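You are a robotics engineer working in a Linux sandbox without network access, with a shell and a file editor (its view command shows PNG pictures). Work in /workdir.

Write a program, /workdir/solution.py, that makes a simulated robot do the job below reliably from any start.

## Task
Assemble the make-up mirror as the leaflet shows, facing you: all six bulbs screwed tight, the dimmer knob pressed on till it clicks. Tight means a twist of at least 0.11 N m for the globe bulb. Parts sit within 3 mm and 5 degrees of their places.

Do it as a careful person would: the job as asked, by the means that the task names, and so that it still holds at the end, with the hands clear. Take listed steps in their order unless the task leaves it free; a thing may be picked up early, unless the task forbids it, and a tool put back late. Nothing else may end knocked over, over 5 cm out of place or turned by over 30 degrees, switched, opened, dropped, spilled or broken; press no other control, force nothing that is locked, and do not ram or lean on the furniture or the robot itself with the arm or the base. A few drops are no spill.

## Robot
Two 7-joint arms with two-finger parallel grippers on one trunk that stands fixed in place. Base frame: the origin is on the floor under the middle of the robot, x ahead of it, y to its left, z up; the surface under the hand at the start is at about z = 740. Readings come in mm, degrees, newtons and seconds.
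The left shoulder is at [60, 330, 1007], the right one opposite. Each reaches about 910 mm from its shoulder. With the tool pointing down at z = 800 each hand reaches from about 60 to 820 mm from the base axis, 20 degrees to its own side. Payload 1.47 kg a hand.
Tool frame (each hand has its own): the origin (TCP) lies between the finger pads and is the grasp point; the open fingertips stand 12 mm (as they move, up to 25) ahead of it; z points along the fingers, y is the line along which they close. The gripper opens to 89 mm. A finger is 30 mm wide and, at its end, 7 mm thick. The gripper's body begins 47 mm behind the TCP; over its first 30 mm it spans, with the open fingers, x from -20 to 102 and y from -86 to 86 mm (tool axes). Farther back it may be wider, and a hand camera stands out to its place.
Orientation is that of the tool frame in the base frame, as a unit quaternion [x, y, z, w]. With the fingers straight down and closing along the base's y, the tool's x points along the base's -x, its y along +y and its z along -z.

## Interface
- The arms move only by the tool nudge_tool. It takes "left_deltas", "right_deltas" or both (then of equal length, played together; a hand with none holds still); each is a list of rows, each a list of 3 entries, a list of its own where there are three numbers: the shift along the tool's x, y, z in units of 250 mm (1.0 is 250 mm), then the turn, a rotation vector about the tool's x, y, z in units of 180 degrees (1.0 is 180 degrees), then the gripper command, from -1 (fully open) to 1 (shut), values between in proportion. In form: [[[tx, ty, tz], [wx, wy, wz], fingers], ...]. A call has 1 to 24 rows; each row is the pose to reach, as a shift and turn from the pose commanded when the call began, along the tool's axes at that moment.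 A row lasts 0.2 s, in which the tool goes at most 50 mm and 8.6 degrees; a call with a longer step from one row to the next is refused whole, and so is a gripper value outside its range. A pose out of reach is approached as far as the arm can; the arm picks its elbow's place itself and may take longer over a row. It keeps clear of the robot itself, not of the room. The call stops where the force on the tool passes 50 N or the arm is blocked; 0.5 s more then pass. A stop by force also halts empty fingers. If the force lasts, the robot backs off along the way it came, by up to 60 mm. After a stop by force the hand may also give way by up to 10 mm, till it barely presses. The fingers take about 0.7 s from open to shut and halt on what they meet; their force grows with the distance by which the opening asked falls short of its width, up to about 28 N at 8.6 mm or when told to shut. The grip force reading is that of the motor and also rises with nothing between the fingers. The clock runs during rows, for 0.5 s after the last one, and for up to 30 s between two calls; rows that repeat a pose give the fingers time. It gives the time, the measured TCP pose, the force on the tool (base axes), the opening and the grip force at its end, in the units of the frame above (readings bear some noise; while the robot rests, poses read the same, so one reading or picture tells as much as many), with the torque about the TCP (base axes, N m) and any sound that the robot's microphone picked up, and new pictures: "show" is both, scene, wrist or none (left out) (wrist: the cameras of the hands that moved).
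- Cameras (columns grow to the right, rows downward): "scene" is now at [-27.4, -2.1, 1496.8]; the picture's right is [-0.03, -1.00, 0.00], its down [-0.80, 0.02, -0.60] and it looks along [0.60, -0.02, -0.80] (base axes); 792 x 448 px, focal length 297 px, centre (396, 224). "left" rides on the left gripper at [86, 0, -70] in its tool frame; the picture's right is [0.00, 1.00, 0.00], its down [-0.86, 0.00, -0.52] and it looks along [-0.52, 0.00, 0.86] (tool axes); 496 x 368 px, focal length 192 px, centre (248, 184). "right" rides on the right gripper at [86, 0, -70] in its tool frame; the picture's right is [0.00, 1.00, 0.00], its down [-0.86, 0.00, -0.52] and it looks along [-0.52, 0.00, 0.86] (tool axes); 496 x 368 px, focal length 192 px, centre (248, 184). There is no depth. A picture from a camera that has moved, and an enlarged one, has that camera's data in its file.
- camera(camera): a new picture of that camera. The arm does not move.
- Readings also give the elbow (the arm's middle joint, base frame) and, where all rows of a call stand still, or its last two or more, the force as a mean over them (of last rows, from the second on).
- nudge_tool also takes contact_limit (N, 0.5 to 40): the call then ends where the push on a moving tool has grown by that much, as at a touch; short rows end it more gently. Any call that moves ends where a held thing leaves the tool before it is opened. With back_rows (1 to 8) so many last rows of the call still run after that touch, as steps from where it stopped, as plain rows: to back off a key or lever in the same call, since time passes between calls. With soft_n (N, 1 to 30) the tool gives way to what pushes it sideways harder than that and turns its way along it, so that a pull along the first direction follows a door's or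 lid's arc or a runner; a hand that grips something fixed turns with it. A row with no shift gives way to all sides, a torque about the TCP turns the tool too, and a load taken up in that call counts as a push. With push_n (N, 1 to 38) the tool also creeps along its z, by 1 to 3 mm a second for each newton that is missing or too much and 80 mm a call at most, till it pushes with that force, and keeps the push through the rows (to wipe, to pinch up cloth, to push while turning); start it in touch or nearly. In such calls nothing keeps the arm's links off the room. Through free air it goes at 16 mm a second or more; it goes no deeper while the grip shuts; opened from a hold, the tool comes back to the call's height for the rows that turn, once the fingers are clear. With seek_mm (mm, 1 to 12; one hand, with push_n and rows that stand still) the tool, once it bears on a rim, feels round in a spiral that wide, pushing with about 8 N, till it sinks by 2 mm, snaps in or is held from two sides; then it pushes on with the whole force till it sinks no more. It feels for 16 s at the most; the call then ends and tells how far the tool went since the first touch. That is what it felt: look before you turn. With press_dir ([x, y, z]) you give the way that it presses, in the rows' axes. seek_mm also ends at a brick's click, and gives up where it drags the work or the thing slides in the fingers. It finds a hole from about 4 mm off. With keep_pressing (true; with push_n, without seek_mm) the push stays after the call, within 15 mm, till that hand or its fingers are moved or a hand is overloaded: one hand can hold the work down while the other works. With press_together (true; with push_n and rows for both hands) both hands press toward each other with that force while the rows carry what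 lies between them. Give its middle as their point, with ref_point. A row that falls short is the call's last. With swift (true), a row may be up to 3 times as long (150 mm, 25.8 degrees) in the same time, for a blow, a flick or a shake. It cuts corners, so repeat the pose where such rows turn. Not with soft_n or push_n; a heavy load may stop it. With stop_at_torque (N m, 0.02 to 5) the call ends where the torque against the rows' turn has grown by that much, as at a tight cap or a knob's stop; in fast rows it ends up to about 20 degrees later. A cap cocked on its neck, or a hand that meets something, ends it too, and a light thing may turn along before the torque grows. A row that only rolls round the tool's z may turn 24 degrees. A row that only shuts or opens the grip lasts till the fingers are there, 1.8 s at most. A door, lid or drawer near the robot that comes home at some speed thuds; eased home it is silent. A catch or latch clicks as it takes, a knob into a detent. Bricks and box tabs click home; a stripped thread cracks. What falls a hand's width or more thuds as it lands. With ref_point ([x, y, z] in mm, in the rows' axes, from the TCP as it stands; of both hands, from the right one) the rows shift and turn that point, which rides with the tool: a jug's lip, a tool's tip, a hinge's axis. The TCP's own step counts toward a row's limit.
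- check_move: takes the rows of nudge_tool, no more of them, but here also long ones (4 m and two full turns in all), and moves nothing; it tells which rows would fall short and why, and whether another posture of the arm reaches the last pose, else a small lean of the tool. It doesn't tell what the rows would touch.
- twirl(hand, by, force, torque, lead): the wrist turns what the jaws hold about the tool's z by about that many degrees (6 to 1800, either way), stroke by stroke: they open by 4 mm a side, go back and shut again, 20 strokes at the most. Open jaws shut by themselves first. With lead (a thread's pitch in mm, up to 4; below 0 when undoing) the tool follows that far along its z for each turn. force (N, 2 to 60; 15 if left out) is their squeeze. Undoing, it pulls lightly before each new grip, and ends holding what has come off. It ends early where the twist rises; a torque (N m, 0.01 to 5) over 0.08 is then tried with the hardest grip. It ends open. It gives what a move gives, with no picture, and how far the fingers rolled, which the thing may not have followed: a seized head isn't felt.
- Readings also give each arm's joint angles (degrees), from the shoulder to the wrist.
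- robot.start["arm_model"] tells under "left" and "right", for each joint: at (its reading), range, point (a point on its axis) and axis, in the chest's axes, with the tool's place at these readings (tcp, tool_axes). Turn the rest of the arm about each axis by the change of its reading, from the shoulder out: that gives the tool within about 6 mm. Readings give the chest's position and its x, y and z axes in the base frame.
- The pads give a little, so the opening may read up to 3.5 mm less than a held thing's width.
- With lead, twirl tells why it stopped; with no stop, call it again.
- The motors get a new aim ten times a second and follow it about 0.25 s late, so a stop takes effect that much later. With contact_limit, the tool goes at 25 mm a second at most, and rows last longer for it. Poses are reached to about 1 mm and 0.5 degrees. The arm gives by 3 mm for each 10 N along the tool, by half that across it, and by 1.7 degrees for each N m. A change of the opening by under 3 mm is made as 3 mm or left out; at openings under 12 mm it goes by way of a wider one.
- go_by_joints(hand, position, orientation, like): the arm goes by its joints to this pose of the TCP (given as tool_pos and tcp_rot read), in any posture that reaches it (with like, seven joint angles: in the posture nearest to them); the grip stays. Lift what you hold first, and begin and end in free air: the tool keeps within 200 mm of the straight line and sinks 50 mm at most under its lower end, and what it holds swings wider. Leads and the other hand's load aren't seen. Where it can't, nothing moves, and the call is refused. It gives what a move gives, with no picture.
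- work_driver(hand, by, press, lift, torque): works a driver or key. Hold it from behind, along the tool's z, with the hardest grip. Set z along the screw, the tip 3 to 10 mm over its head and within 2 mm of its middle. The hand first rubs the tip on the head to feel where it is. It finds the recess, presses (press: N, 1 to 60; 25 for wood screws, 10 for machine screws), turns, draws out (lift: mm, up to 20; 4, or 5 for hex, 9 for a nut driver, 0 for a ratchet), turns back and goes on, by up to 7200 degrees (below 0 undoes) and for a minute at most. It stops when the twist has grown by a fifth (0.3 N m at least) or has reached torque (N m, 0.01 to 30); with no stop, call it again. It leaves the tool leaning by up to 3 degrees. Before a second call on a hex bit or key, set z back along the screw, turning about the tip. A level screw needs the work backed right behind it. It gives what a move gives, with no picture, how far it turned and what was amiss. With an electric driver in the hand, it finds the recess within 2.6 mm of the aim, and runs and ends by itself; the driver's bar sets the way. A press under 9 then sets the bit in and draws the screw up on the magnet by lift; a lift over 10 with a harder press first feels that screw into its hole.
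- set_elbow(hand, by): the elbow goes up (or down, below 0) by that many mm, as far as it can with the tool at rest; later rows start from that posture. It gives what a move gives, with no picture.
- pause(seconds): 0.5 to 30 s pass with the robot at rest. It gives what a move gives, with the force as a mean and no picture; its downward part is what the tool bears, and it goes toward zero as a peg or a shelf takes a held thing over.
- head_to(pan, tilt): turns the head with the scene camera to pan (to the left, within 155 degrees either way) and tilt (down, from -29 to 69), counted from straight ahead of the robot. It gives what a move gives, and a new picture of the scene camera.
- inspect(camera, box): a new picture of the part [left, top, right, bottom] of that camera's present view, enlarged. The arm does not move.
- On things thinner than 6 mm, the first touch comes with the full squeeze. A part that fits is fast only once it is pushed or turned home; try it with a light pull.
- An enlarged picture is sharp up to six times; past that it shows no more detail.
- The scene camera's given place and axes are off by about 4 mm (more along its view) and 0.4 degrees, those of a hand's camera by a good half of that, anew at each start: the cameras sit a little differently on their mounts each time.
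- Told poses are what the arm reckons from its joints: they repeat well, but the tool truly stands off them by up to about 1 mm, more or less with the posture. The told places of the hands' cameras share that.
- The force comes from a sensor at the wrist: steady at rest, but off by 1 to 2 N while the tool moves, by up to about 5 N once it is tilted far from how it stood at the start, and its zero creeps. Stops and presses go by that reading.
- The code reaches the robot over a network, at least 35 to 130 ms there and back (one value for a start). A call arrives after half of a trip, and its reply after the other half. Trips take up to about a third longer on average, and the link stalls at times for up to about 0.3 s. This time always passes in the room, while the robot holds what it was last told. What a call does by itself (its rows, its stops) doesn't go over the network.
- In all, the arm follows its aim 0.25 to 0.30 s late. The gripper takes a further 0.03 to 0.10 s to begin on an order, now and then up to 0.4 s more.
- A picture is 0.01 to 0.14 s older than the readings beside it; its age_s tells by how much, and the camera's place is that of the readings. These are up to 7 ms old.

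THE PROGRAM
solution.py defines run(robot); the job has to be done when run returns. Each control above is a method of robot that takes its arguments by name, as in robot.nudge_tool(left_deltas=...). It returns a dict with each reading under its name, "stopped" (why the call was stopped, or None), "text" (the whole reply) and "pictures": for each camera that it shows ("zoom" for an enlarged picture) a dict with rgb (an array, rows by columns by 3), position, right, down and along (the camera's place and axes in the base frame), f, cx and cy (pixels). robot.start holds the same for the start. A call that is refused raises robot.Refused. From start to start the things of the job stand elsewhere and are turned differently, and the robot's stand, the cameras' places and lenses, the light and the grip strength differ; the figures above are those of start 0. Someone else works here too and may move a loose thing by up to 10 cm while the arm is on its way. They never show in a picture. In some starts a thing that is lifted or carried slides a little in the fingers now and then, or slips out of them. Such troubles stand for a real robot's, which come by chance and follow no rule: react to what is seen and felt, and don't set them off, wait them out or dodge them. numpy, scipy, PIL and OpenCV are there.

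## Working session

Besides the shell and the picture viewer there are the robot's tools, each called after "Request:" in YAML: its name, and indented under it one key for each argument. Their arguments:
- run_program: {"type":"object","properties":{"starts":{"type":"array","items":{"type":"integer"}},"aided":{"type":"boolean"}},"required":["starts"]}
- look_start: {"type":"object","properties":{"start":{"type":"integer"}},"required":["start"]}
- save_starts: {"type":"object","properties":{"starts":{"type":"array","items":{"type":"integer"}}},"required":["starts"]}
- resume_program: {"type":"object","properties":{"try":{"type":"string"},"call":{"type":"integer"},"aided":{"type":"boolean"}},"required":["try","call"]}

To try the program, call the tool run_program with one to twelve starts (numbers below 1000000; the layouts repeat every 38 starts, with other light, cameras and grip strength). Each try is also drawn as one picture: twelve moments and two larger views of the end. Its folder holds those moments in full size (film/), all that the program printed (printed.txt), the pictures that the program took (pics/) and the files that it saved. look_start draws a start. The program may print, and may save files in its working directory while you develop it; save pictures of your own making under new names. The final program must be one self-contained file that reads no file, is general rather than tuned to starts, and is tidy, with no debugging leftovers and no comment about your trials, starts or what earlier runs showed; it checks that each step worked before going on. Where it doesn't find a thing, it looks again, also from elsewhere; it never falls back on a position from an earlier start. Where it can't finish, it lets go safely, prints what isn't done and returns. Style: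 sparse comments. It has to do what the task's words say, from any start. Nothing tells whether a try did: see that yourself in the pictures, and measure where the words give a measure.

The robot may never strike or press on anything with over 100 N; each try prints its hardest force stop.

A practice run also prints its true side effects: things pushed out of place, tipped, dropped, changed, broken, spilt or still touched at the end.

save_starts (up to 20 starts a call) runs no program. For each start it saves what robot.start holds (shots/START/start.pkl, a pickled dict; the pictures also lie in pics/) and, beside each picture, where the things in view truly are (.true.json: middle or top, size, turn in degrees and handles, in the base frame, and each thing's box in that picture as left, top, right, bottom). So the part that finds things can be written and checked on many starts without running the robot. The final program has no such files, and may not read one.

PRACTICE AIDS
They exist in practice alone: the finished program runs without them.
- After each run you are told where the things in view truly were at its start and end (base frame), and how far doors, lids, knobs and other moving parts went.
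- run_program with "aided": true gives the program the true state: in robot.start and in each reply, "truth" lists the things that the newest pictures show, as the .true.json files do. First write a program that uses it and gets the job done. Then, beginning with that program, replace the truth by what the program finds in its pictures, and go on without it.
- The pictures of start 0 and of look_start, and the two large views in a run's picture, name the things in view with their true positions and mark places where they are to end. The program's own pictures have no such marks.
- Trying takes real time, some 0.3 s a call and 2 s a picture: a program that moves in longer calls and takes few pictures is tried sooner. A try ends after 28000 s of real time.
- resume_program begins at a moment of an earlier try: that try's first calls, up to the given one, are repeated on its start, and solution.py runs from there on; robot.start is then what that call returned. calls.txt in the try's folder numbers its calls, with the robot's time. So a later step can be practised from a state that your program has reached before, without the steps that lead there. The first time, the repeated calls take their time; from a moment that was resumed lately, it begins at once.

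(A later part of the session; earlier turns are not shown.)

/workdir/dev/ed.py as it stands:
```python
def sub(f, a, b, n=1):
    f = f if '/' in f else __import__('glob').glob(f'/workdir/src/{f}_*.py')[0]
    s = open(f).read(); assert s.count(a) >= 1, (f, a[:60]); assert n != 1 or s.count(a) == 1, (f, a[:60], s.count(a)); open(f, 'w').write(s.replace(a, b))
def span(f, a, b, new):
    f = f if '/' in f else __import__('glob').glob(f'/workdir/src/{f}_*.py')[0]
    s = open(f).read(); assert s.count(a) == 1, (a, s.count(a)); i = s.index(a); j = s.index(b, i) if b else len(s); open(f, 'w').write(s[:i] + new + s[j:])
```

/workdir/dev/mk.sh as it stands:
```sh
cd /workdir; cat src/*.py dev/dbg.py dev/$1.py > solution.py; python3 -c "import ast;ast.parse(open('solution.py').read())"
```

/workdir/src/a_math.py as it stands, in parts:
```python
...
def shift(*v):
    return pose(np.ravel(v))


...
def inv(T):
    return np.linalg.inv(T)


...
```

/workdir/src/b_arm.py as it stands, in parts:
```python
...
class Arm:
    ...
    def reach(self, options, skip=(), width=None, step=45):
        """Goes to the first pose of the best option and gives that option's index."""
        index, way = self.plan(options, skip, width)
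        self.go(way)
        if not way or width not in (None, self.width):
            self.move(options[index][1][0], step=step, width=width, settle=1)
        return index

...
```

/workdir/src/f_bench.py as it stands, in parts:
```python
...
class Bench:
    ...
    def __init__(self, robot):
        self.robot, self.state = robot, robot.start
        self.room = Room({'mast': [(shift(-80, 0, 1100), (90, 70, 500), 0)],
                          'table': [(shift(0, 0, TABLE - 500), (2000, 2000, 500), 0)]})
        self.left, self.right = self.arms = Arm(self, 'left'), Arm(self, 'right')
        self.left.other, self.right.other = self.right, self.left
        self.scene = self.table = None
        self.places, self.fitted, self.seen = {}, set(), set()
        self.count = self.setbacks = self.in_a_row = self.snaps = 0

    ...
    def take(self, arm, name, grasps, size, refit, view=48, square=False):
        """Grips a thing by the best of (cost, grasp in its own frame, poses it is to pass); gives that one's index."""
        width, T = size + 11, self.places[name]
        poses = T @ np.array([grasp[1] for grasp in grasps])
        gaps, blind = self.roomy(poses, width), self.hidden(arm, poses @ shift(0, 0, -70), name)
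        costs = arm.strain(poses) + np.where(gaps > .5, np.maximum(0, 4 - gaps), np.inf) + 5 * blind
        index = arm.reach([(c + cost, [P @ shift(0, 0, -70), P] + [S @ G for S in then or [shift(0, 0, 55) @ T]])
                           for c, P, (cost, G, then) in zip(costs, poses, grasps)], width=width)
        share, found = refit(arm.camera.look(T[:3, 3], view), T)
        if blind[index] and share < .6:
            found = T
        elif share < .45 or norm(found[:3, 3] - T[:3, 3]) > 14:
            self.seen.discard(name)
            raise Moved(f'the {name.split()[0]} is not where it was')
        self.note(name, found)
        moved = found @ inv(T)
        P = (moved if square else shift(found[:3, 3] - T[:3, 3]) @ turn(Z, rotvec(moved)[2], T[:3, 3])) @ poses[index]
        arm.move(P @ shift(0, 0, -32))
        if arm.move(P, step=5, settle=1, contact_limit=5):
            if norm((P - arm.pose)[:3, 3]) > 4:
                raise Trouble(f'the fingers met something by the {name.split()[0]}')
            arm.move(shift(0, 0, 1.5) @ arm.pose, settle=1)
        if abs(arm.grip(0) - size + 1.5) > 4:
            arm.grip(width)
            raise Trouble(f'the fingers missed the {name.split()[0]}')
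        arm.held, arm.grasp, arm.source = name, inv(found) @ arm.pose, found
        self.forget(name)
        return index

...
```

```bash
cd /workdir; cat dev/dbg.py; cat src/g_job.py src/h_foot.py
```

```text
# ---- development only
import time as _time, pickle as _pickle, builtins as _b, os as _os, traceback as _tb
np.set_printoptions(precision=2, suppress=True, linewidth=200)
_LOG = None if _os.environ.get('FAKE') else open('log.txt', 'w')
def print(*a, **k):
    if a and str(a[0]).startswith('Setback'):
        e = __import__('sys').exc_info()[1]
        if not isinstance(e, Trouble): _b.print('BUG', _tb.format_exc()[-900:], file=_LOG); _b.print('BUG', repr(e))
        _b.print(*a)
    _b.print(*a, **k, file=_LOG, flush=True)
def _f(v, d=1): return '[' + ' '.join(f'{x:.{d}f}' for x in v) + ']'
def _call(job, name, **k):
    try: r = getattr(job.robot, name)(**k)
    except job.robot.Refused as e: print('REFUSED', name, _f(k.get('like', []), 0), e); raise
    job.state = r = {**job.state, **r}; job.calls = getattr(job, 'calls', 0) + 1; job.snaps += 'heard: snap' in r['text']
    for t in r.get('truth') or []:
        if name in ('inspect', 'camera'): job.__dict__.setdefault('truths', []).append((job.calls, t))
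    if name in ('inspect', 'camera'):
        if k['camera'] != 'scene' and name == 'inspect' and _os.environ.get('CAMLOG', ''):
            print('   cam', _f((inv(getattr(job, k['camera']).pose) @ camera_pose(r['pictures']['zoom']))[:3, 3], 2))
        return r
    h = k.get('hand') or ('left' if 'left_deltas' in k else 'right' if 'right_deltas' in k else getattr(job, '_h', 'left'))
    job._h = h
    extra = [l for l in r['text'].split('\n') if not l.startswith(('t:', 'left_', 'right_', 'chest', 'head pan', 'truth', 'left joints', 'right joints'))]
    o = ' '.join(f'{a}={b}' for a, b in k.items() if a not in ('left_deltas', 'right_deltas', 'hand', 'position', 'orientation', 'like', 'press_dir', 'ref_point'))
    n = len(k.get(h + '_deltas', []))
    if 'like' in k: o += f"like={_f(k['like'], 0)} off={np.abs(np.array(k['like']) - r[h + '_joint angles']).max():.0f}"
    print(f"#{job.calls} t={r['t']} {name[:4]}{n or ''} {h[0].upper()} {o} p={_f(r[h+'_tool_pos'])} F={_f(r[h+'_contact_force'])} T={_f(r[h+'_torque'],2)} op={r[h+'_opening']} q={_f(r[h+'_joint angles'],0)}", ' | '.join(extra)[:300])
    return r
Bench.call = _call
def _wrap(cls, name, after=None, quiet=False):
    f = getattr(cls, name)
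    def g(self, *a, **k):
        quiet or print(f'>> {name}', *[x.side if isinstance(x, Arm) else x for x in a if isinstance(x, (str, Arm))]); t = _time.process_time()
        try: r = f(self, *a, **k)
        except Trouble as e: print(f'!! {name}: {e}'); raise
        if after: after(self, r, *a)
        return r
    setattr(cls, name, g)
def tcentre(name, T):
    k = name.split()[0]
    return apply(T, {'bulb': (0, 0, 10.7), 'knob': (0, 0, -9), 'dish': (0, 0, -13), 'foot': (0, 0, 27), 'frame': (0, -31, 8), 'board': (0, 0, 2.5)}[k])
def versus(job, name, T, tag=''):
    """compares a pose with the newest truth"""
    key = {'bulb': 'globe', 'frame': 'mirror frame'}.get(name.split()[0], name.split()[0]); c = tcentre(name, T)
    L = [(n, t) for n, t in getattr(job, 'truths', [])[-150:] if key in t['name']]
    if not L: return
    near = [(n, t) for n, t in L if norm(np.array(t['centre']) - c) < 25] or L
    n, t = max(near, key=lambda x: (x[0], -norm(np.array(x[1]['centre']) - c)))
    tilt = angle(T[:3, 2], -Z if key == 'globe' else Z)
    print(f"   {tag} {name} at {_f(c)} err {_f(c - t['centre'])} yaw {yaw_of(T):.1f}/{t['yaw']} tilt {tilt:.1f}/{t['tilt']} (#{n})")
def _places(job, r, *a):
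    for n, T in job.places.items():
        if n.split()[0] in ('bulb', 'knob', 'dish', 'foot', 'frame') and n not in job.fitted and (not a or norm(T[:3, 3] - a[1]) < 150): versus(job, n, T)
_wrap(Bench, 'survey', _places); _wrap(Bench, 'look_round', _places)
_wrap(Bench, 'calibrate', lambda j, r, arm: (print('   mount', arm.camera.mount), versus(j, 'frame', j.places['frame'])))
_wrap(Bench, 'take', lambda j, r, arm, *a: print('   grasp', _f(inv(arm.grasp)[:3, 3]), 'axis', _f(arm.grasp[2, :3], 2), 'tool', _f(arm.pose[:3, 2], 2)))
_wrap(Job, 'look_at_foot', lambda j, r, *a: versus(j, 'foot', r))
_wrap(Bench, 'check_hold', lambda j, r, arm, *a: (print('   grasp', _f(inv(arm.grasp)[:3, 3]), 'axis', _f(arm.grasp[2, :3], 2)), versus(j, arm.held, arm.load)))
for _n in ('stand_bulb', 'turn_foot', 'fit_knob', 'press_knob', 'fit_dish', 'fit_frame', 'lay_frame', 'hand_over', 'insert_frame', 'fit_bulb', 'clear_hand', 'set_down', 'search'):
    if hasattr(Job, _n): _wrap(Job, _n)
def save(job, tag):
    S = {k: v for k, v in job.__dict__.items() if not callable(v) and k not in ('robot', 'left', 'right', 'arms', 'scene', 'room', 'truths', 'state')}
    D = dict(S=S, things=job.room.things, start=job.first, lens=job.scene.lens, smount=job.scene.mount, state={k: v for k, v in job.state.items() if k != 'pictures'},
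             arms=[dict(mount=a.camera.mount, **{k: v for k, v in a.__dict__.items() if k not in ('job', 'room', 'chain', 'camera', 'other')}) for a in job.arms])
    S.pop('first'); _pickle.dump(D, open(f'state_{tag}.pkl', 'wb')); print(f'== saved {tag} at call {job.calls}')
def begin(robot, path=None):
    if not path:
        job = Job(robot); job.first = robot.start; return job
    D = _pickle.load(open(path, 'rb')); now = robot.start
    class R:
        start, Refused = D['start'], robot.Refused
        def __getattr__(s, n): return getattr(robot, n)
    job = Job(R()); job.first = D['start']; job.state = {**D['state'], **now, 'pictures': {'scene': D['lens']}}
    job.scene = Camera(job, 'scene', lambda: np.eye(4)); job.scene.mount = D['smount']; job.__dict__.update(D['S']); job.room.things = D['things']
    for a, d in zip(job.arms, D['arms']): a.camera.mount = d.pop('mount'); a.__dict__.update(d)
    return job
def steps(job, *names):
    try:
        for n in names: getattr(job, n)(); save(job, n)
    except Exception:
        print(_tb.format_exc()[-700:]); _b.print('FAILED', _tb.format_exc()[-100:]); save(job, 'failed'); return True
def _show(name, f):
    def after(j, r, *a): print(f'   {name}:', f(j, r, *a))
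    _wrap(Job, name, after, True)
_show('check_bulb', lambda j, r, arm: f"grasp {_f(inv(arm.grasp)[:3, 3], 2)} axis {_f(arm.grasp[2, :3], 3)}")
_show('see_socket', lambda j, r, arm, k: f"{k} {_f(r[:3, 3])} z {_f(r[:3, 2], 3)} vs seat {_f(apply(inv(j.places['foot'] @ SEATS['frame'] @ shift(SOCKETS[k])), r[:3, 3]))}")
_show('face_socket', lambda j, r, *a: r)
_show('standing_out', lambda j, r, *a: f'{r:.1f}')
_show('start_thread', lambda j, r, *a: r)
_show('regrip', lambda j, r, arm, k, *a: f"idle {r:.3f} turned {j.turned[k]:.0f} at {_f(j.spot(lit(k)))}")
_show('tighten', lambda j, r, arm, k, *a: f"turned {j.turned[k]:.0f}")
_show('check_frame', lambda j, r, arm, *a: (versus(j, 'frame', r), f"grasp {_f(arm.grasp[:3, 3])} {_f(rotvec(arm.grasp))}")[1])
def _next(job, _f0=Job.next_step):
    step = _f0(job)
    if step and job.scene and hasattr(job, 'first'): save(job, f'c{job.calls}')
    if 'knob' in job.fitted: versus(job, 'knob', job.places['knob'])
    if getattr(job, 'until', None) and job.until(job): raise KeyboardInterrupt
    return step
Job.next_step = _next
def go(job, until=None):
    job.until = until
    try:
        job.work(); job.finish()
    except KeyboardInterrupt: pass
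    except Exception:
        print(_tb.format_exc()[-1200:]); _b.print('CRASH', _tb.format_exc()[-150:]); save(job, 'failed')
    _b.print('setbacks', job.setbacks, 'fitted', len(job.fitted), 'tight', len(job.tight), 'cpu', int(_time.process_time()))
_show('frame_lean', lambda j, r: (versus(j, 'frame', j.places['foot'] @ SEATS['frame']), versus(j, 'foot', j.places['foot']), f'{r:.2f}')[2])
_wrap(Job, 'right_frame')


# ---------------------------------------------------------------- the job

# How far ahead of the TCP a globe's centre is held: from the side, and end on.
SIDE_DEPTHS, END_DEPTH = (14, 17, 19.5), 8
# How steeply the hand comes at the lying frame's edge.
PITCH = 35
# How far a globe's centre stands out from the socket's mouth.
LOOSE, TIGHT = 37.8, 29.5
# The thread's lead in mm a degree, the degrees for which it surely runs free, and the twist to reach in N m.
LEAD, FREE_TURNS, TWIST = 2.25 / 360, 760, .19


def top_grasp(depth, side, over=0, lean=0):
    """A grasp of the frame's top edge."""
    return turn(X, lean, np.array([0, 120, -9.])) @ pointing((0, 144 - depth, over), -Y, side * X)


def lit(k):
    """The name of the bulb in a socket."""
    return f'bulb in socket {k}'


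def facing(T, out, roll):
    """A pose on a thing's z axis that points back at it."""
    return T @ pointing(out * Z, -Z, Y) @ turn(Z, roll)


class Job(Bench):

    def __init__(self, robot):
        super().__init__(robot)
        self.calibrated, self.righted, self.raised, self.stand = False, False, None, None
        self.turned, self.tight, self.laid = {}, set(), set()

    def prepare(self):
        self.find_walls()
        self.survey()
        for arm in self.arms:
            if 'frame' not in self.places:
                self.search('frame')
            self.calibrate(arm)
            arm.park()
        F = self.places['frame']
        picture = self.scene.look(apply(F, SOCKETS), 35)
        fit([picture], frame_outline, F, (.3, .3, .3, .05, .05, .1), 12, mount=(4, 4, 8, .4, .4, .4))
        self.forget('leaflet', 'rest')
        self.calibrated = True
        self.survey()
        self.sweep('bulb')

    # -- bulbs into the holders

    def lying(self):
        return [name for name in self.loose('bulb') if not self.holder_under(self.spot(name))]

    def stand_bulbs(self, chosen):
        """Stands the chosen bulbs in the holders, where the hand can take them end on."""
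        waiting, arm = set(), None
        for _ in range(16):
            names = [name for name in chosen() if name not in waiting]
            if not names:
                return
            name = min(names, key=lambda n: (self.arms_by(self.spot(n))[0] is not arm, n not in self.seen, self.spot(n)[0]))
            arm = self.arms_by(self.spot(name))[0]
            arm.other.park()
            point = self.spot(name)
            try:
                for away in (None, 90 * arm.sign, 180):
                    if name in self.places and name not in self.seen:
                        self.look_round(arm, point, away)
                if name in chosen():
                    self.stand_bulb(arm, name)
                    waiting = set()
            except Moved:
                continue
            except Cramped:
                if arm.held:
                    raise
                waiting.add(name)

    def crowding(self, point, *parts):
        """Whether a bulb here would hinder the taking of a part that is still loose."""
        for name in set(parts or SEATS) & set(self.places) - self.fitted:
            if name in ROUND and norm((self.spot(name) - point)[:2]) < ROUND[name][2] + 48:
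                return True
            if name == 'frame':
                globe = Room({'globe': [(shift(point), (0, 0, 0), GLOBE)]})
                if all(globe.hand_clearance(between(way[:3], 15, 8), hand_balls(48)).min() < 5 for way in self.frame_ways()):
                    return True
        return False

    def in_the_way(self, *parts):
        """The bulbs that hinder the taking of these parts, or that lie by the place of the foot."""
        return [name for name in self.loose('bulb') if self.crowding(self.spot(name), *parts) or
                (not parts or 'foot' in parts) and name in self.lying() and
                any(within(T, (150, 105), self.spot(name)) for T in (self.places.get('foot', self.stand), self.stand))]

    def bulb_places(self, arm, name, hinders):
        """(cost, pose) of a bulb stood in a free holder or, once, laid on a free spot."""
        places = []
        for holder in self.loose('holder'):
            T = bulb_at(self.spot(holder) + (BULB_TIP - 13) * Z, -Z)
            across = self.arms_by(T[:3, 3])[0] is not arm
            gap = self.room.hand_clearance([T, shift(-20 * Z) @ T], as_balls(SHAPES['bulb']), (name, holder, 'table', *self.loose('board')))
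            if gap.min() > 0 and not self.crowding(T[:3, 3]) and (self.in_a_row > 1 or not across):
                places += [(30 * across, T @ turn(Z, roll)) for roll in range(0, 360, 30)]
        spots = np.array([self.table + (x, arm.sign * y, 0) for x in range(90, 400, 30) for y in range(210, 500, 30)])
        gaps = self.room.clearance(spots[:, None] + 10 * Z, 0, (name, 'table')) * [not self.crowding(p + GLOBE * Z) for p in spots]
        i = np.argmax(np.minimum(gaps, 90) - .05 * norm(spots - (450, 330 * arm.sign, TABLE)))
        if gaps[i] > 55 and name not in self.laid and (places or hinders):
            places += [(25, leaning(spots[i] + (GLOBE + .5) * Z, 69, toward, roll)) for toward in (-45, 0, 45) for roll in range(0, 360, 30)]
        return places

    def place_costs(self, arm, name, places, grasps):
        poses = np.array([T for _, T in places])[None] @ np.array(grasps)[:, None]
        cost = np.array([c for c, _ in places]) + arm.strain(poses)
        ok = np.isfinite(cost) & (poses[..., 2, 2] < -.2) & (np.abs(poses[..., 2, 1]) < .55)
        gaps = np.full(cost.shape, -1.)
        gaps[ok] = self.roomy(poses[ok], 51, (name,))
        return cost + np.where(gaps > 1.5, np.maximum(0, 5 - gaps), np.inf)

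    def stand_bulb(self, arm, name):
        B, places = self.places[name], self.bulb_places(arm, name, name in self.in_the_way())
        base = yaw_of(pointing(B[:3, 3], Z, B[:3, 2] + 1e-6 * X))
        poses = np.array([leaning(B[:3, 3], tilt, base + toward, roll - toward) @ shift(0, 0, -depth) for depth in SIDE_DEPTHS
                          for tilt in (0, 15, 30, 42, 54) for toward in ((0, 30, -30, 60, -60, 90, -90, 180) if tilt else (0,))
                          for roll in (*range(-45, 46, 15), *range(135, 226, 15))]).reshape(len(SIDE_DEPTHS), -1, 4, 4)
        clear = self.roomy(poses.reshape(-1, 4, 4), 51).reshape(len(poses), -1) > .5
        grasps = inv(B) @ poses[clear & (clear.cumsum(0) == 1) & np.isfinite(arm.strain(poses))]
        grasps = grasps[np.abs(grasps[:, 2, 1]) < .72]
        if not len(grasps) or not places:
            raise Cramped('a bulb is hemmed in')
        axis = grasps[:, 2, :3]
        costs = self.place_costs(arm, name, places, grasps).min(1) + norm(grasps[:, :3, 3])
        costs += np.interp(np.abs(axis[:, 1]), (0, .52, .72), (0, 4, 25)) + 5 * (axis[:, 0] < 0) - 3 * axis[:, 2]
        self.take(arm, name, [(c, G, None) for c, G in zip(costs, grasps)], 2 * GLOBE, fit_bulb)
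        self.lift(arm)
        self.check_hold(arm, 2 * GLOBE, fit_carried)
        costs = self.place_costs(arm, name, places, [arm.grasp])[0]
        ways = [(c, [shift(0, 0, 60) @ P, P, P @ shift(0, 0, -65)]) for c, (_, T) in zip(costs, places) for P in [T @ arm.grasp]]
        T = places[arm.reach(ways)][1]
        holder = self.holder_under(T[:3, 3])
        self.check_hold(arm, 2 * GLOBE, fit_carried)
        arm.move(shift(0, 0, 17) @ T @ arm.grasp, step=20, settle=1)
        if not holder:
            arm.move(T @ arm.grasp, step=2, settle=1, contact_limit=2.5)
        elif not arm.insert(T, -Z, 4.5):
            raise Trouble('a bulb does not go into its holder')
        self.release(arm, 51)
        self.note(name, T)
        if not holder:
            self.seen.discard(name)
            self.laid.add(name)

    # -- 1: the foot

    def foot_goal(self, ignored=()):
        """A clear place near the robot where the foot, with the frame in it, faces the robot."""
        rest = self.spot('rest')
        poses = np.array([flat(rest[0] + x, self.table[1] + y, TABLE, -90) for x in range(150, 330, 5) for y in range(-90, 91, 10)])
        frame = as_balls([(SEATS['frame'] @ S, half, r) for S, half, r in SHAPES['frame'][:1]])
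        body, bulbs = np.vstack([as_balls(SHAPES['foot']), frame]), set(self.lying()) - set(ignored)
        gaps = self.room.hand_clearance(poses, body, ('foot', 'table', *self.fitted, *ignored))
        elbow_room = self.room.hand_clearance(poses, body, set(self.room.things) - bulbs)
        x, y = poses[:, 0, 3], poses[:, 1, 3]
        cost = x / 8 + np.abs(y) / 60 + (y - self.table[1]) ** 2 / 2500 + np.maximum(0, 13 - gaps) * 2 + np.maximum(0, 50 - elbow_room) / 8
        return poses[np.argmin(cost)]

    def foot_path(self, A, B):
        """A cost and poses that carry the foot from A to B, as low as can be."""
        body, swing = as_balls(SHAPES['foot']), wrap(yaw_of(B) - yaw_of(A))
        middle = (A[:3, 3] + B[:3, 3]) / 2
        turning = sorted((middle + (x, y, 0) for x in range(-30, 91, 20) for y in range(-90, 91, 30)),
                         key=lambda p: norm(p - A[:3, 3]) + norm(p - B[:3, 3]))
        for height in (9, 24, 80):
            up = shift(0, 0, height)
            for point in [None] + turning:
                turns = [] if point is None else [flat(*point, yaw_of(A) + swing * s) for s in (0, .5, 1)]
                path = [up @ T for T in (A, *turns, B)]
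                gaps = self.room.hand_clearance(path[:1] + between(path, 15, 6), body, ('foot', 'table', *self.fitted))
                ramp = np.arange(len(gaps)) * 1.5 - .5
                if (gaps > np.minimum(7, np.minimum(gaps[0] + ramp, gaps[-1] + ramp[::-1]))).all():
                    return height / 4 + len(gaps) / 10, path + [B]
        return np.inf, [B]

    def foot_paths(self, A, goal):
        """(cost, path) for carrying the foot to its goal or a part of the way."""
        body, swing = as_balls(SHAPES['foot']), wrap(yaw_of(goal) - yaw_of(A))
        ends = [(0, goal)]
        for share in (.7, .5, .3, 0):
            stops = np.array([shift(x, y, 0) @ goal @ turn(Z, (share - 1) * swing) for x in range(0, 91, 10) for y in range(-60, 61, 20)])
            stops = stops[self.room.hand_clearance(stops, body, ('foot', 'table', *self.fitted)) > 10]
            ends += [(15 + abs(swing) * (1 - share) / 8, B) for B in stops[np.argsort(norm(stops[:, :3, 3] - goal[:3, 3]))[:1]]
                     if abs(swing) * share > 15 or norm(B[:3, 3] - A[:3, 3]) > 30]
        return [(base + cost, path) for base, B in ends for cost, path in [self.foot_path(A, B)]]

    def take_foot(self, goal):
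        """Grips the foot's block, across it or by its ends; gives the arm and the way to carry it."""
        A, tries = self.places['foot'], []
        paths = self.foot_paths(A, goal)
        for size, across, base in ((33.5, 0, 0), (65.5, 90, 6)):
            grasps = [(base + tilt / 15, leaning(SLOT - (15 - tilt / 9) * Z, tilt, across + toward, roll) @ shift(0, 0, 12 - tip_depth(size)))
                      for tilt in (0, 12, 24, 36, 46) for toward in (0, 180)[:2 if tilt else 1] for roll in (0, 180)]
            tries += [(arm, size, [(c + cost + arm.strain(np.array(path) @ G).max(), G, path) for c, G in grasps for cost, path in paths])
                      for arm in self.arms]
        for arm, size, moves in sorted(tries, key=lambda t: min(cost + t[0].strain(A @ G) for cost, G, _ in t[2])):
            arm.other.park()
            try:
                return arm, moves[self.take(arm, 'foot', moves, size, fit_foot, 105)][2]
            except Cramped:
                continue
        raise Cramped('the foot is out of reach')

    def look_at_foot(self, arm, local=(0, 0, 20)):
        point = apply(self.places['foot'], local)
        self.hover(arm, point, 230)
        picture = arm.camera.look(point, 140)
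        score, T = match(picture, foot_outline, [self.places['foot'] @ turn(Z, a) for a in range(-6, 7, 2)], 12)
        share, T = fit_foot(picture, T)
        if share < .5:
            raise Trouble('the foot is not where it was')
        self.note('foot', T)
        return T

    def turn_foot(self):
        self.stand = self.foot_goal(self.lying())
        self.stand_bulbs(lambda: self.in_the_way('foot'))
        goal = self.stand = self.foot_goal()
        for _ in range(5):
            A = self.places['foot']
            if abs(wrap(yaw_of(A) + 90)) < 2 and norm(A[:3, 3] - goal[:3, 3]) < 12:
                return self.fitted.add('foot')
            arm, path = self.take_foot(goal)
            arm.move(shift(0, 0, path[0][2, 3] - TABLE) @ arm.pose, step=6, settle=1)
            arm.move(*[T @ arm.grasp for T in path[1:-1]], step=15, swing=6, settle=1)
            arm.move(shift(0, 0, 8) @ path[-1] @ arm.grasp, step=20)
            arm.move(path[-1] @ arm.grasp, step=2, settle=1)
            self.release(arm, arm.opening + 14)
            self.note('foot', path[-1])
            self.look_at_foot(arm)
        raise Trouble('the foot does not face the robot')

    # -- 2 and 3: the knob and the dish

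    def fetch_round(self, name, size, refit, depths, rolls):
        """Brings the knob or the dish over its seat on the foot; gives the arm that holds it."""
        arm, seat = self.arms_by(self.spot(name))[0], SEATS[name]
        arm.other.park()
        self.look_round(arm, self.spot(name))
        share, T = refit(arm.camera.look(self.spot(name), size), self.places[name])
        if share < .45:
            raise Trouble(f'the {name} is not where it was')
        self.note(name, T)
        seats = np.array([self.places['foot'] @ seat @ turn(Z, roll) for roll in rolls])
        grasps = [(tilt / 6 - depth / 3, leaning(-depth * Z, tilt, toward, roll) @ shift(0, 0, -tip_depth(size) - tilt / 4))
                  for depth in depths for tilt in (0, 14, 28) for toward in range(0, 360, 20) for roll in ((0, 180) if tilt else (0,))]

        def costs(G):
            gaps = self.roomy(seats @ G, size + 11, skip=(name,))
            return arm.strain(seats @ G) + np.where(gaps > .5, np.maximum(0, 5 - gaps), np.inf)

        grasps = [(c + costs(G).min(), G, None) for c, G in grasps]
        try:
            self.take(arm, name, grasps, size, refit)
        except Cramped:
            self.stand_bulbs(lambda: self.in_the_way(name))
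            arm.other.park()
            self.take(arm, name, grasps, size, refit)
        self.lift(arm)
        self.check_hold(arm, size, refit)
        ways = [(c, [shift(0, 0, up) @ S @ arm.grasp for up in (75, 0)]) for c, S in zip(costs(arm.grasp), seats)]
        seat = seat @ turn(Z, rolls[arm.reach(ways)])
        picture = arm.camera.look(apply(self.places['foot'] @ seat, -15 * Z), 75)
        share, T = fit_foot(picture, self.places['foot'])
        if share < .3:
            raise Trouble('the foot is not where it was')
        self.note('foot', T)
        arm.move(shift(0, 0, 28) @ T @ seat @ arm.grasp, step=20, settle=1)
        self.check_hold(arm, size, refit)
        return arm, T @ seat

    def fit_knob(self):
        arm, seat = self.fetch_round('knob', 26, fit_knob, (14.5, 12), (0,))
        for _ in range(3):
            arm.move(shift(0, 0, 17) @ seat @ arm.grasp, step=6, settle=1)
            self.check_hold(arm, 26, fit_knob)
            if norm(rotvec(inv(seat) @ arm.load)) < 2.5:
                break
        if not arm.insert(seat, -Z, 10, step=1.5):
            raise Trouble('the knob does not find its shaft')
        # Pressed straight down, the outstretched arm would drag the knob outward.
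        inward = unit((arm.chain.points[1] - seat[:3, 3]) * (1, 1, 0))
        for push in (12, 17, 21):
            if not self.snaps:
                arm.press(unit(.2 * inward - Z), push, 8)
        self.release(arm, 37)
        self.fitted.add('knob')
        self.note('knob', seat)

    def press_knob(self):
        """Presses a knob that has not clicked yet with the shut fingers."""
        arm = self.arms_by(self.spot('knob'))[0]
        arm.other.park()
        top = apply(self.look_at_foot(arm) @ SEATS['knob'], 8 * Z)
        pokes = np.array([leaning(top, tilt, 0, roll) @ shift(0, 0, -tip_depth(0)) for tilt in (0, 12) for roll in range(0, 360, 30)])
        gaps = self.roomy(shift(0, 0, -8) @ pokes, 0, skip=('knob', 'foot'))
        ways = [(arm.strain(P) if gap > 3 else np.inf, [shift(0, 0, 60) @ P, P]) for P, gap in zip(pokes, gaps)]
        P = pokes[arm.reach(ways, width=0)]
        arm.move(shift(0, 0, 5) @ P, step=20, settle=1)
        arm.press(-Z, 36, 15)
        self.snaps += P[2, 3] - arm.pose[2, 3] > 7
        arm.move(shift(0, 0, 60) @ arm.pose, step=20)
        if not self.snaps:
            raise Trouble('the knob does not click')

    def fit_dish(self):
        arm, seat = self.fetch_round('dish', 56, fit_dish, (16, 12), range(0, 360, 20))
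        arm.move(shift(0, 0, 9) @ seat @ arm.grasp, step=10, settle=1)
        if not arm.insert(seat, -Z, 2.8, step=1.5):
            raise Trouble('the dish does not go into its ring')
        self.release(arm, 67)
        share, T = fit_dish(arm.camera.look(seat[:3, 3], 45), seat)
        if share < .45 or norm(T[:3, 3] - seat[:3, 3]) > 3 or angle(T[:3, 2], Z) > 4:
            raise Trouble('the dish does not sit in its ring')
        self.fitted.add('dish')
```

```bash
cd /workdir; cat > /tmp/p.py <<'EOF'
exec(open('dev/ed.py').read())
sub('f', """        self.places, self.fitted, self.seen = {}, set(), set()
""", """        self.places, self.fitted, self.seen, self.vain = {}, set(), set(), []
""")
sub('f', """        index = arm.reach([(c + cost, [P @ shift(0, 0, -70), P] + [S @ G for S in then or [shift(0, 0, 55) @ T]])
                           for c, P, (cost, G, then) in zip(costs, poses, grasps)], width=width)
""", """        costs += sum(8 * (np.abs(poses - P)[:, :3] < (.3, .3, .3, 15)).all((1, 2)) for P in self.vain)
        index = arm.reach([(c + cost, [P @ shift(0, 0, -70), P] + [S @ G for S in then or [shift(0, 0, 55) @ T]])
                           for c, P, (cost, G, then) in zip(costs, poses, grasps)], width=width)
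        self.vain.append(poses[index])
""")
sub('f', """        arm.held, arm.grasp, arm.source = name, inv(found) @ arm.pose, found
""", """        arm.held, arm.grasp, arm.source, self.vain = name, inv(found) @ arm.pose, found, []
""")
EOF
python3 /tmp/p.py; sh dev/mk.sh e16; cat src/b_arm.py
```

```text
# ---------------------------------------------------------------- the room and the arms

PARKED = np.radians([-8, -42, 0, 130, 0, 92, 0])


def tip_depth(width):
    return np.interp(width, [0, 18, 48, 70, 89], [24, 25, 23, 18.5, 12])


def hand_balls(width):
    """Spheres (x, y, z, radius) in the tool frame that stand for the hand."""
    tip, half = tip_depth(width), width / 2
    knuckle = np.array([np.interp(width, [18, 48, 89], v) for v in ([50, 62, 76], [-46, -54, -68])])
    root = np.array([half + 12, tip - 48])
    finger = [(x, half + 3.5, tip - 3.5, 3.6) for x in (-12, -4, 4, 12)]
    finger += [(x, half + 6.5, tip - back, 6.6) for x in (-9.5, 0, 9.5) for back in (15, 27, 39)]
    finger += [(0, *(root + (knuckle - root) * s), 12) for s in (0, .5, 1)]
    finger += [(0, 50, -80, 14), (4, 28, -71, 25), (4, 24, -105, 30)]
    body = [(4, 0, -71, 25), (0, 0, -135, 42), (90, 0, -80, 21), (60, 0, -100, 20), (-42, 0, -100, 20)]
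    return np.array(finger + [(x, -y, z, r) for x, y, z, r in finger] + body)


def as_balls(shape):
    rows = []
    for T, half, rounding in shape:
        half = (half[0], *half)[-3:]
        r = min(half)
        ticks = [np.linspace(r - h, h - r, 1 + int(np.ceil((h - r) / 14))) for h in half]
        rows += [(*p, r + rounding) for p in apply(T, np.stack(np.meshgrid(*ticks), -1).reshape(-1, 3))]
    return np.array(rows)


class Room:
    """Named obstacles, each a list of (pose, half sizes, rounding): boxes or, with two sizes, cylinders."""

    def __init__(self, things):
        self.things = things

    def clearance(self, centres, radii, skip=(), extra=()):
        """The smallest gap between each set of spheres and the obstacles."""
        gap = np.full(centres.shape[:-2], 200.0)
        points = centres.reshape(-1, 3).astype('f4')
        if not len(points):
            return gap
        low, high = points.min(0) - 150, points.max(0) + 150
        boxes = [b for name, bs in self.things.items() if name not in skip for b in bs]
        for T, half, radius in boxes + list(extra):
            span = np.abs(T[:3, :3]) @ (half[0], *half)[-3:] + radius
            if np.any(T[:3, 3] + span < low) or np.any(T[:3, 3] - span > high):
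                continue
            B = inv(T).astype('f4')
            d = np.abs(B[:3, :3] @ points.T + B[:3, 3:])
            d = (d if len(half) == 3 else np.stack([np.hypot(d[0], d[1]), d[2]])) - np.array(half, 'f4')[:, None]
            d = np.sqrt((np.maximum(d, 0) ** 2).sum(0)) + np.minimum(d.max(0), 0)
            gap = np.minimum(gap, (d.reshape(centres.shape[:-1]) - radii).min(-1) - radius)
        return gap

    def hand_clearance(self, poses, balls, skip=()):
        poses = np.asarray(poses)
        centres = balls[:, :3] @ np.swapaxes(poses[..., :3, :3], -1, -2) + poses[..., None, :3, 3]
        return self.clearance(centres, balls[:, 3], skip)


class Chain:
    """Kinematics of one arm, for many postures at once."""

    RADII = np.array([70, 62, 60, 58, 58, 58, 55, 50, 48, 46, 46, 46, 45, 44, 42])

    def __init__(self, model, chest):
        self.zero, self.limits = np.radians(model['at']), np.radians(model['range'])
        self.points = apply(chest, model['point'])
        self.axes = unit(model['axis']) @ chest[:3, :3].T
        self.tool = chest @ pose(model['tcp'], Rotation.from_matrix(np.array(model['tool_axes']).T).as_matrix())
        self.skew = np.array([np.cross(np.eye(3), a) for a in self.axes])
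        self.skew2 = self.skew @ self.skew

    def forward(self, q):
        n = len(q)
        R, t = np.tile(np.eye(3), (n, 1, 1)), np.zeros((n, 3))
        points, axes = np.empty((n, 7, 3)), np.empty((n, 7, 3))
        sin, cos = np.sin(q - self.zero)[..., None, None], np.cos(q - self.zero)[..., None, None]
        for i in range(7):
            points[:, i], axes[:, i] = R @ self.points[i] + t, R @ self.axes[i]
            R = R @ (np.eye(3) + sin[:, i] * self.skew[i] + (1 - cos[:, i]) * self.skew2[i])
            t = points[:, i] - R @ self.points[i]
        T = np.zeros((n, 4, 4))
        T[:, :3, :3], T[:, :3, 3], T[:, 3, 3] = R, t, 1
        return T @ self.tool, points, axes

    def step(self, q, goal, damping=1e-5):
        T, points, axes = self.forward(q)
        J = np.concatenate([np.cross(axes, T[:, None, :3, 3] - points) / 1000, axes], 2)
        E = goal[..., :3, :3] @ T[:, :3, :3].transpose(0, 2, 1)
        w = (E[:, [2, 0, 1], [1, 2, 0]] - E[:, [1, 2, 0], [2, 0, 1]]) / 2
        w = unit(w) * np.arctan2(norm(w), (np.trace(E, axis1=1, axis2=2) - 1) / 2)[:, None]
        e = np.c_[(goal[..., :3, 3] - T[:, :3, 3]) / 1000, w]
        dq = (J @ np.linalg.solve(J.transpose(0, 2, 1) @ J + damping * np.eye(6), e[..., None]))[..., 0]
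        dq /= np.maximum(1, np.abs(dq).max(1, keepdims=True) / .5)
        return q + dq, norm(e * [1000, 1000, 1000, 100, 100, 100])

    def margin(self, q):
        room = np.degrees(np.minimum(q - self.limits[:, 0], self.limits[:, 1] - q))
        room[..., 3] = np.minimum(room[..., 3], np.degrees(q[..., 3]) - 28)
        return room.min(-1)

    def solve(self, goal, seeds):
        q = seeds
        for i in range(24):
            q, error = self.step(q, goal, 1e-3 if i < 14 else 1e-6)
        q = wrap(q, 2 * np.pi)
        return q[(error < .2) & (self.margin(q) > 0)]

    def follow(self, q, poses):
        """Postures that the arm passes along these poses, and the worst miss."""
        path, worst = [q], np.zeros(len(q))
        for T in poses:
            for _ in range(3):
                q, error = self.step(q, T)
            path.append(q)
            worst = np.maximum(worst, error)
        return np.stack(path, 1), worst

    def links(self, q):
        """Tool poses and the centres of spheres that stand for the arm."""
        T, p, a = self.forward(q.reshape(-1, 7))
        shoulder, upper, elbow, wrist, flange, z = p[:, 1], p[:, 2], p[:, 3], p[:, 4], p[:, 6], T[:, :3, 2]
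        fore = a[:, 4] * np.sign(((elbow - wrist) * a[:, 4]).sum(1))[:, None]
        centres = np.stack([shoulder, shoulder * .67 + upper * .33, shoulder * .33 + upper * .67,
                            upper * .5 + elbow * .5, elbow + 45 * a[:, 3], elbow - 45 * a[:, 3],
                            wrist + 280 * fore, wrist + 200 * fore, wrist + 120 * fore, wrist + 50 * fore,
                            wrist + 40 * a[:, 5], wrist - 40 * a[:, 5],
                            flange - 105 * z, flange - 65 * z, flange - 25 * z], 1)
        return T.reshape(*q.shape[:-1], 4, 4), centres.reshape(*q.shape[:-1], -1, 3)


class Arm:
    """One arm with its hand and camera."""

    def __init__(self, job, side):
        self.job, self.side, self.room = job, side, job.room
        self.sign = 1 if side == 'left' else -1
        start = job.robot.start
        self.chain = Chain(start['arm_model'][side], pose(start['chest position'], np.array(start['chest axes']).T))
        self.width = self.reading('opening')
        self.held, self.grasp, self.source = None, np.eye(4), None
        self.bias = np.zeros(3)
        self.bias = start['pictures'][side]['position'] - apply(self.pose, (86, 0, -70))
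        self.camera = Camera(job, side, lambda: self.pose)
        self.other = None

    def reading(self, name):
        return np.array(self.job.state[f'{self.side}_{name}'], float)

    @property
    def pose(self):
        return pose(self.reading('tool_pos') + self.bias, Rotation.from_quat(self.reading('tcp_rot')).as_matrix())

    @property
    def joints(self):
        return np.radians(self.reading('joint angles'))

    @property
    def opening(self):
        return float(self.reading('opening'))

    @property
    def twist(self):
        return self.reading('torque') @ self.pose[:3, 2]

    @property
    def parked(self):
        return np.abs(self.joints - PARKED).max() < .3

    def balls(self, width=None):
        width = max(self.width, self.opening) if width is None else width
        if not self.held:
            return hand_balls(width)
        load = as_balls(SHAPES[self.held.split()[0]])
        return np.vstack([hand_balls(width), np.c_[apply(inv(self.grasp), load[:, :3]), load[:, 3]]])

    @property
    def load(self):
        """The pose of the held thing."""
        return self.pose @ inv(self.grasp)

    def strain(self, poses):
        """A rough cost for poses near the end of the arm's reach."""
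        poses = np.asarray(poses)
        stretch = norm(poses[..., :3, 3] - 269 * poses[..., :3, 2] - self.chain.points[1])
        return np.where(stretch > 725, np.inf, (np.maximum(0, stretch - 620) + np.maximum(0, 300 - stretch)) / 25)

    def as_obstacle(self):
        T, centres = self.chain.links(self.joints)
        hand = [(T @ shift(0, 0, -70), (20, 70, 45), 15), (T @ shift(70, 0, -85), (15, 0, 0), 22),
                (T @ shift(0, 0, -5), (10, self.opening / 2 + 8, 22), 7)]
        return [(shift(c), (0, 0, 0), r) for c, r in zip(centres, Chain.RADII)] + hand

    def gaps(self, q, skip=(), width=None):
        """Clearance of the arm's links and of the hand in these postures."""
        T, centres = self.chain.links(q)
        balls, other = self.balls(width), self.other.as_obstacle()
        hand = balls[:, :3] @ np.swapaxes(T[..., :3, :3], -1, -2) + T[..., None, :3, 3]
        base = [(shift(*self.chain.points[0, :2], 850), (0, 0, 160), 75)]
        arm = np.minimum(self.room.clearance(centres[..., 1:, :], Chain.RADII[1:], (), other),
                         self.room.clearance(centres[..., 8:, :], Chain.RADII[8:], self.room.things, base))
        return arm, self.room.clearance(hand, balls[:, 3], skip, other + base)

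    # -- plain moves

    def rows(self, steps, **options):
        fingers = float(np.clip(1 - 2 * self.width / 89, -1, 1))
        rows = [[(S[:3, 3] / 250).tolist(), (rotvec(S) / 180).tolist(), fingers] for S in steps]
        stopped = self.job.call('nudge_tool', **{f'{self.side}_deltas': rows}, **options)['stopped']
        if stopped and 'left the tool' in stopped:
            raise Slipped('a thing slipped out of the fingers')
        return stopped

    def move(self, *poses, step=45, swing=8, settle=0, width=None, **options):
        """Goes along straight lines; tells whether a touch stopped it."""
        self.width = self.width if width is None else width
        path = between([self.pose, *poses], step, swing)
        path += path[-1:] * settle
        while path:
            back = inv(self.pose)
            if self.rows([back @ T for T in path[:24]], **options):
                if not options:
                    raise Trouble('the arm was stopped')
                return True
            if 'out of reach' in self.job.state['text']:
                raise Trouble('a pose was out of reach')
            path = path[24:]
        return False

    def roll(self, degrees, advance=0., pace=22, axis=np.eye(4), **options):
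        """Rolls the hand about the z of a pose in its own frame; tells whether something stopped it."""
        n = max(1, int(np.ceil(abs(degrees) / pace)))
        step = axis @ shift(0, 0, advance / n) @ turn(Z, degrees / n) @ inv(axis)
        for count in map(len, np.array_split(range(n), -(-n // 23))):
            if self.rows([np.linalg.matrix_power(step, min(i + 1, count)) for i in range(count + 1)], **options):
                return True
        return False

    def press(self, way, force, rows=2, **options):
        self.rows([np.eye(4)] * rows, push_n=force, press_dir=(way @ self.pose[:3, :3]).tolist(), **options)

    def insert(self, goal, way, short, force=5, step=2):
        """Carries the held thing to a pose, feeling for the hole if it stops short; tells whether it got there."""
        def left():
            return (goal - self.load)[:3, 3] @ way

        self.move(goal @ self.grasp, step=step, settle=1, contact_limit=2.5)
        for seek in (False, True):
            if seek and left() > short:
                self.press(way, force, seek_mm=4)
            before = np.inf
            while short < left() < before - 1.5:
                before = left()
                self.press(way, force, 4)
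        return left() <= short

    def grip(self, width):
        self.width = width
        self.rows([np.eye(4)])
        return self.opening

    # -- planned moves

    def rate(self, paths, misses, skip, width):
        """A cost in seconds for how cramped each joint path is."""
        cost = np.full(len(paths), np.inf)
        margin = self.chain.margin(paths).min(1)
        pace = np.degrees(np.abs(np.diff(paths, axis=1)).max((1, 2), initial=0))
        ok = (misses < .5) & (margin > 3) & (pace < 25)
        if ok.any():
            arm, hand = self.gaps(paths[ok], skip, width)
            arm = arm.min(1)
            flipped = np.maximum(0, np.abs(paths[ok, -1, 4]) - 1.7) + np.maximum(0, .3 - paths[ok, -1, 5])
            flipped += 3 * np.maximum(0, paths[ok, :, 3].max(1) - 2.6)
            cost[ok] = (np.maximum(0, 18 - margin[ok]) ** 2 * .04 + np.maximum(0, 60 - arm) ** 2 * .004
                        + np.maximum(0, pace[ok] - 10) * .4 + 2.5 * flipped
                        + np.where((arm < 13) | (hand[:, 0] < 2), np.inf, 0))
        return cost

    def postures(self, poses, skip=(), width=None, count=48):
        """Postures at the first pose from which the arm can follow the rest, with costs."""
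        rng = np.random.default_rng(count + self.job.setbacks)
        seeds = np.radians(rng.uniform([-110, -50, -150, 40, -170, -60, -170], [110, 90, 150, 150, 170, 150, 170], (count, 7)))
        seeds[:count // 4] = self.joints + rng.normal(0, .3, (count // 4, 7))
        q = self.chain.solve(poses[0], seeds)
        if not len(q):
            return q, np.zeros(0)
        cost = self.rate(*self.chain.follow(q, between(poses, 30, 8)), skip, width)
        return q[np.isfinite(cost)], cost[np.isfinite(cost)]

    def passable(self, a, b, skip):
        """Whether going by the joints from postures a to b stays well clear."""
        s = np.linspace(0, 1, int(np.clip(np.abs(b - a).max() / .12, 8, 30)))
        paths = a[:, None] + (b - a)[:, None] * s[:, None]
        p = self.chain.forward(paths.reshape(-1, 7))[0][:, :3, 3].reshape(len(a), -1, 3)
        line = p[:, :1] + (p[:, -1:] - p[:, :1]) * s[:, None]
        ok = (norm(p - line).max(1) < 170) & (p[..., 2].min(1) > p[:, [0, -1], 2].min(1) - 35)
        if ok.any():
            gone = norm(np.diff(p[ok], axis=1, prepend=p[ok, :1])).cumsum(1) / 4
            clear = np.ones(ok.sum(), bool)
            for gap in self.gaps(paths[ok], skip):
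                need = np.minimum(30, np.minimum(gap[:, :1] + gone, gap[:, -1:] + gone[:, -1:] - gone) - 4)
                clear &= (gap >= need).all(1)
            ok[ok] = clear
        return ok

    def route(self, goals, costs, skip=()):
        """Grows two trees of free moves till they meet: gives the cost, the goal's index and the postures to go by."""
        def seconds(a, b):
            return 1 + np.degrees(np.abs(a - b).max(-1)) / 50

        rng = np.random.default_rng(1 + self.job.setbacks)
        trees, tried = ([(0, 0, [self.joints])], [(c, i, [q]) for i, (c, q) in enumerate(zip(costs, goals))]), set()
        for _ in range(9):
            tips = [np.array([way[-1] for _, _, way in tree]) for tree in trees]
            total = np.add.outer(*[[c for c, _, _ in tree] for tree in trees]) + seconds(tips[0][:, None], tips[1])
            pairs = [p for p in zip(*np.unravel_index(np.argsort(total, None), total.shape)) if p not in tried][:60]
            tried.update(pairs)
            for a, b in (np.transpose(pairs[n:n + 12]) for n in range(0, len(pairs), 12)):
                for k in np.flatnonzero(self.passable(tips[0][a], tips[1][b], skip)):
                    return total[a[k], b[k]], trees[1][b[k]][1], trees[0][a[k]][2][1:] + trees[1][b[k]][2][::-1]
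            for tree, own, others in zip(trees, tips, tips[::-1]):
                parents, aims = rng.integers(len(own), size=150), others[rng.integers(len(others), size=150)]
                q = own[parents] + (aims - own[parents]) * rng.uniform(0, .6, (150, 1))
                q += rng.normal(0, 1, q.shape) * rng.choice([.12, .25, .5], (150, 1))
                gap = np.where((self.chain.margin(q) > 6) & (q[:, 5] > .2), np.minimum(*self.gaps(q, skip)), 0)
                keep = np.flatnonzero(gap > 45)[:40]
                for k in keep[self.passable(own[parents[keep]], q[keep], skip)][:16] if len(keep) else ():
                    cost, index, way = tree[parents[k]]
                    tree.append((cost + seconds(way[-1], q[k]), index, way + [q[k]]))
        return np.inf, 0, None

    def straight(self, poses, skip, width):
        """The cost of going on to these poses along straight lines from where the arm is."""
        lead = between([self.pose, poses[0]], 30, 8)
        path, miss = self.chain.follow(self.joints[None], lead + between(poses, 30, 8))
        gap = self.gaps(path[0, :len(lead) + 1], skip)[1]
        if gap.min() < min(20, gap[0] - 3, gap[-1] - 3):
            return np.inf
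        return self.rate(path[:, 1:], miss, skip, width)[0] + .17 * len(lead)

    def plan(self, options, skip=(), width=None, enough=3):
        """Picks among (cost, poses): gives the index and the postures to go by, none for straight lines."""
        order = sorted((i for i, o in enumerate(options) if np.isfinite(o[0])), key=lambda i: options[i][0])
        order = order[:30] + order[30::1 + len(order) // 50]
        for count in (48, 200):
            goals, choice, usable = [], (np.inf, 0, []), 0
            for i in order:
                base, poses = options[i]
                if usable >= enough and base > min(choice[0], *(g[0] + 2 for g in goals)) - 1 or usable >= 4 * enough:
                    break
                q, cost = self.postures(poses, skip, width, count)
                if len(q):
                    cost, far = base + cost, np.degrees(np.abs(q - self.joints).max(1)) / 50
                    goals += [(cost[k], i, q[k], far[k]) for k in np.argsort(cost + far)[:4]]
                    choice, usable = min(choice, (base + self.straight(poses, skip, width), i, [])), usable + 1
            goals = sorted((g for g in goals if g[0] + g[3] + 1 < choice[0]), key=lambda g: g[0] + g[3])[:8]
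            if goals:
                cost, k, way = self.route([g[2] for g in goals], [g[0] for g in goals], skip)
                choice = (cost, goals[k][1], way) if cost < choice[0] else choice
            if np.isfinite(choice[0]):
                return choice[1:]
        raise Cramped(f'the {self.side} arm finds no way there')

    def reach(self, options, skip=(), width=None, step=45):
        """Goes to the first pose of the best option and gives that option's index."""
        index, way = self.plan(options, skip, width)
        self.go(way)
        if not way or width not in (None, self.width):
            self.move(options[index][1][0], step=step, width=width, settle=1)
        return index

    def go(self, way):
        """Goes by the joints through these postures, in short legs: on long ones the arm may choose another way."""
        for goal in way:
            poses = self.chain.forward(np.linspace(self.joints, goal, 9))[0]
            swing, way_on = norm(rotvec(inv(poses[:-1]) @ poses[1:])).sum(), norm(np.diff(poses[:, :3, 3], axis=0)).sum()
            legs = 1 + int(max(np.degrees(np.abs(goal - self.joints).max()) / 40, swing / 36, way_on / 200))
            for q in np.linspace(self.joints, goal, legs + 1)[1:]:
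                T, centres = self.chain.links(q)
                stopped = self.job.call('go_by_joints', hand=self.side, position=T[:3, 3].tolist(),
                                        orientation=Rotation.from_matrix(T[:3, :3]).as_quat().tolist(),
                                        like=np.degrees(q).tolist())['stopped']
                if stopped:
                    raise (Slipped if 'left the tool' in stopped else Trouble)(stopped)
                if norm(self.chain.links(self.joints)[1] - centres).max() > 45:
                    raise Trouble('the arm took another posture')

    def park(self):
        """Draws the arm back beside the table, out of the scene camera's view."""
        if not self.parked:
            way = self.route([PARKED], [0])[2]
            if way is None:
                raise Trouble(f'the {self.side} arm finds no way back')
            self.go(way)

    def travel(self, *poses, **options):
        self.reach([(0, poses)], **options)
```

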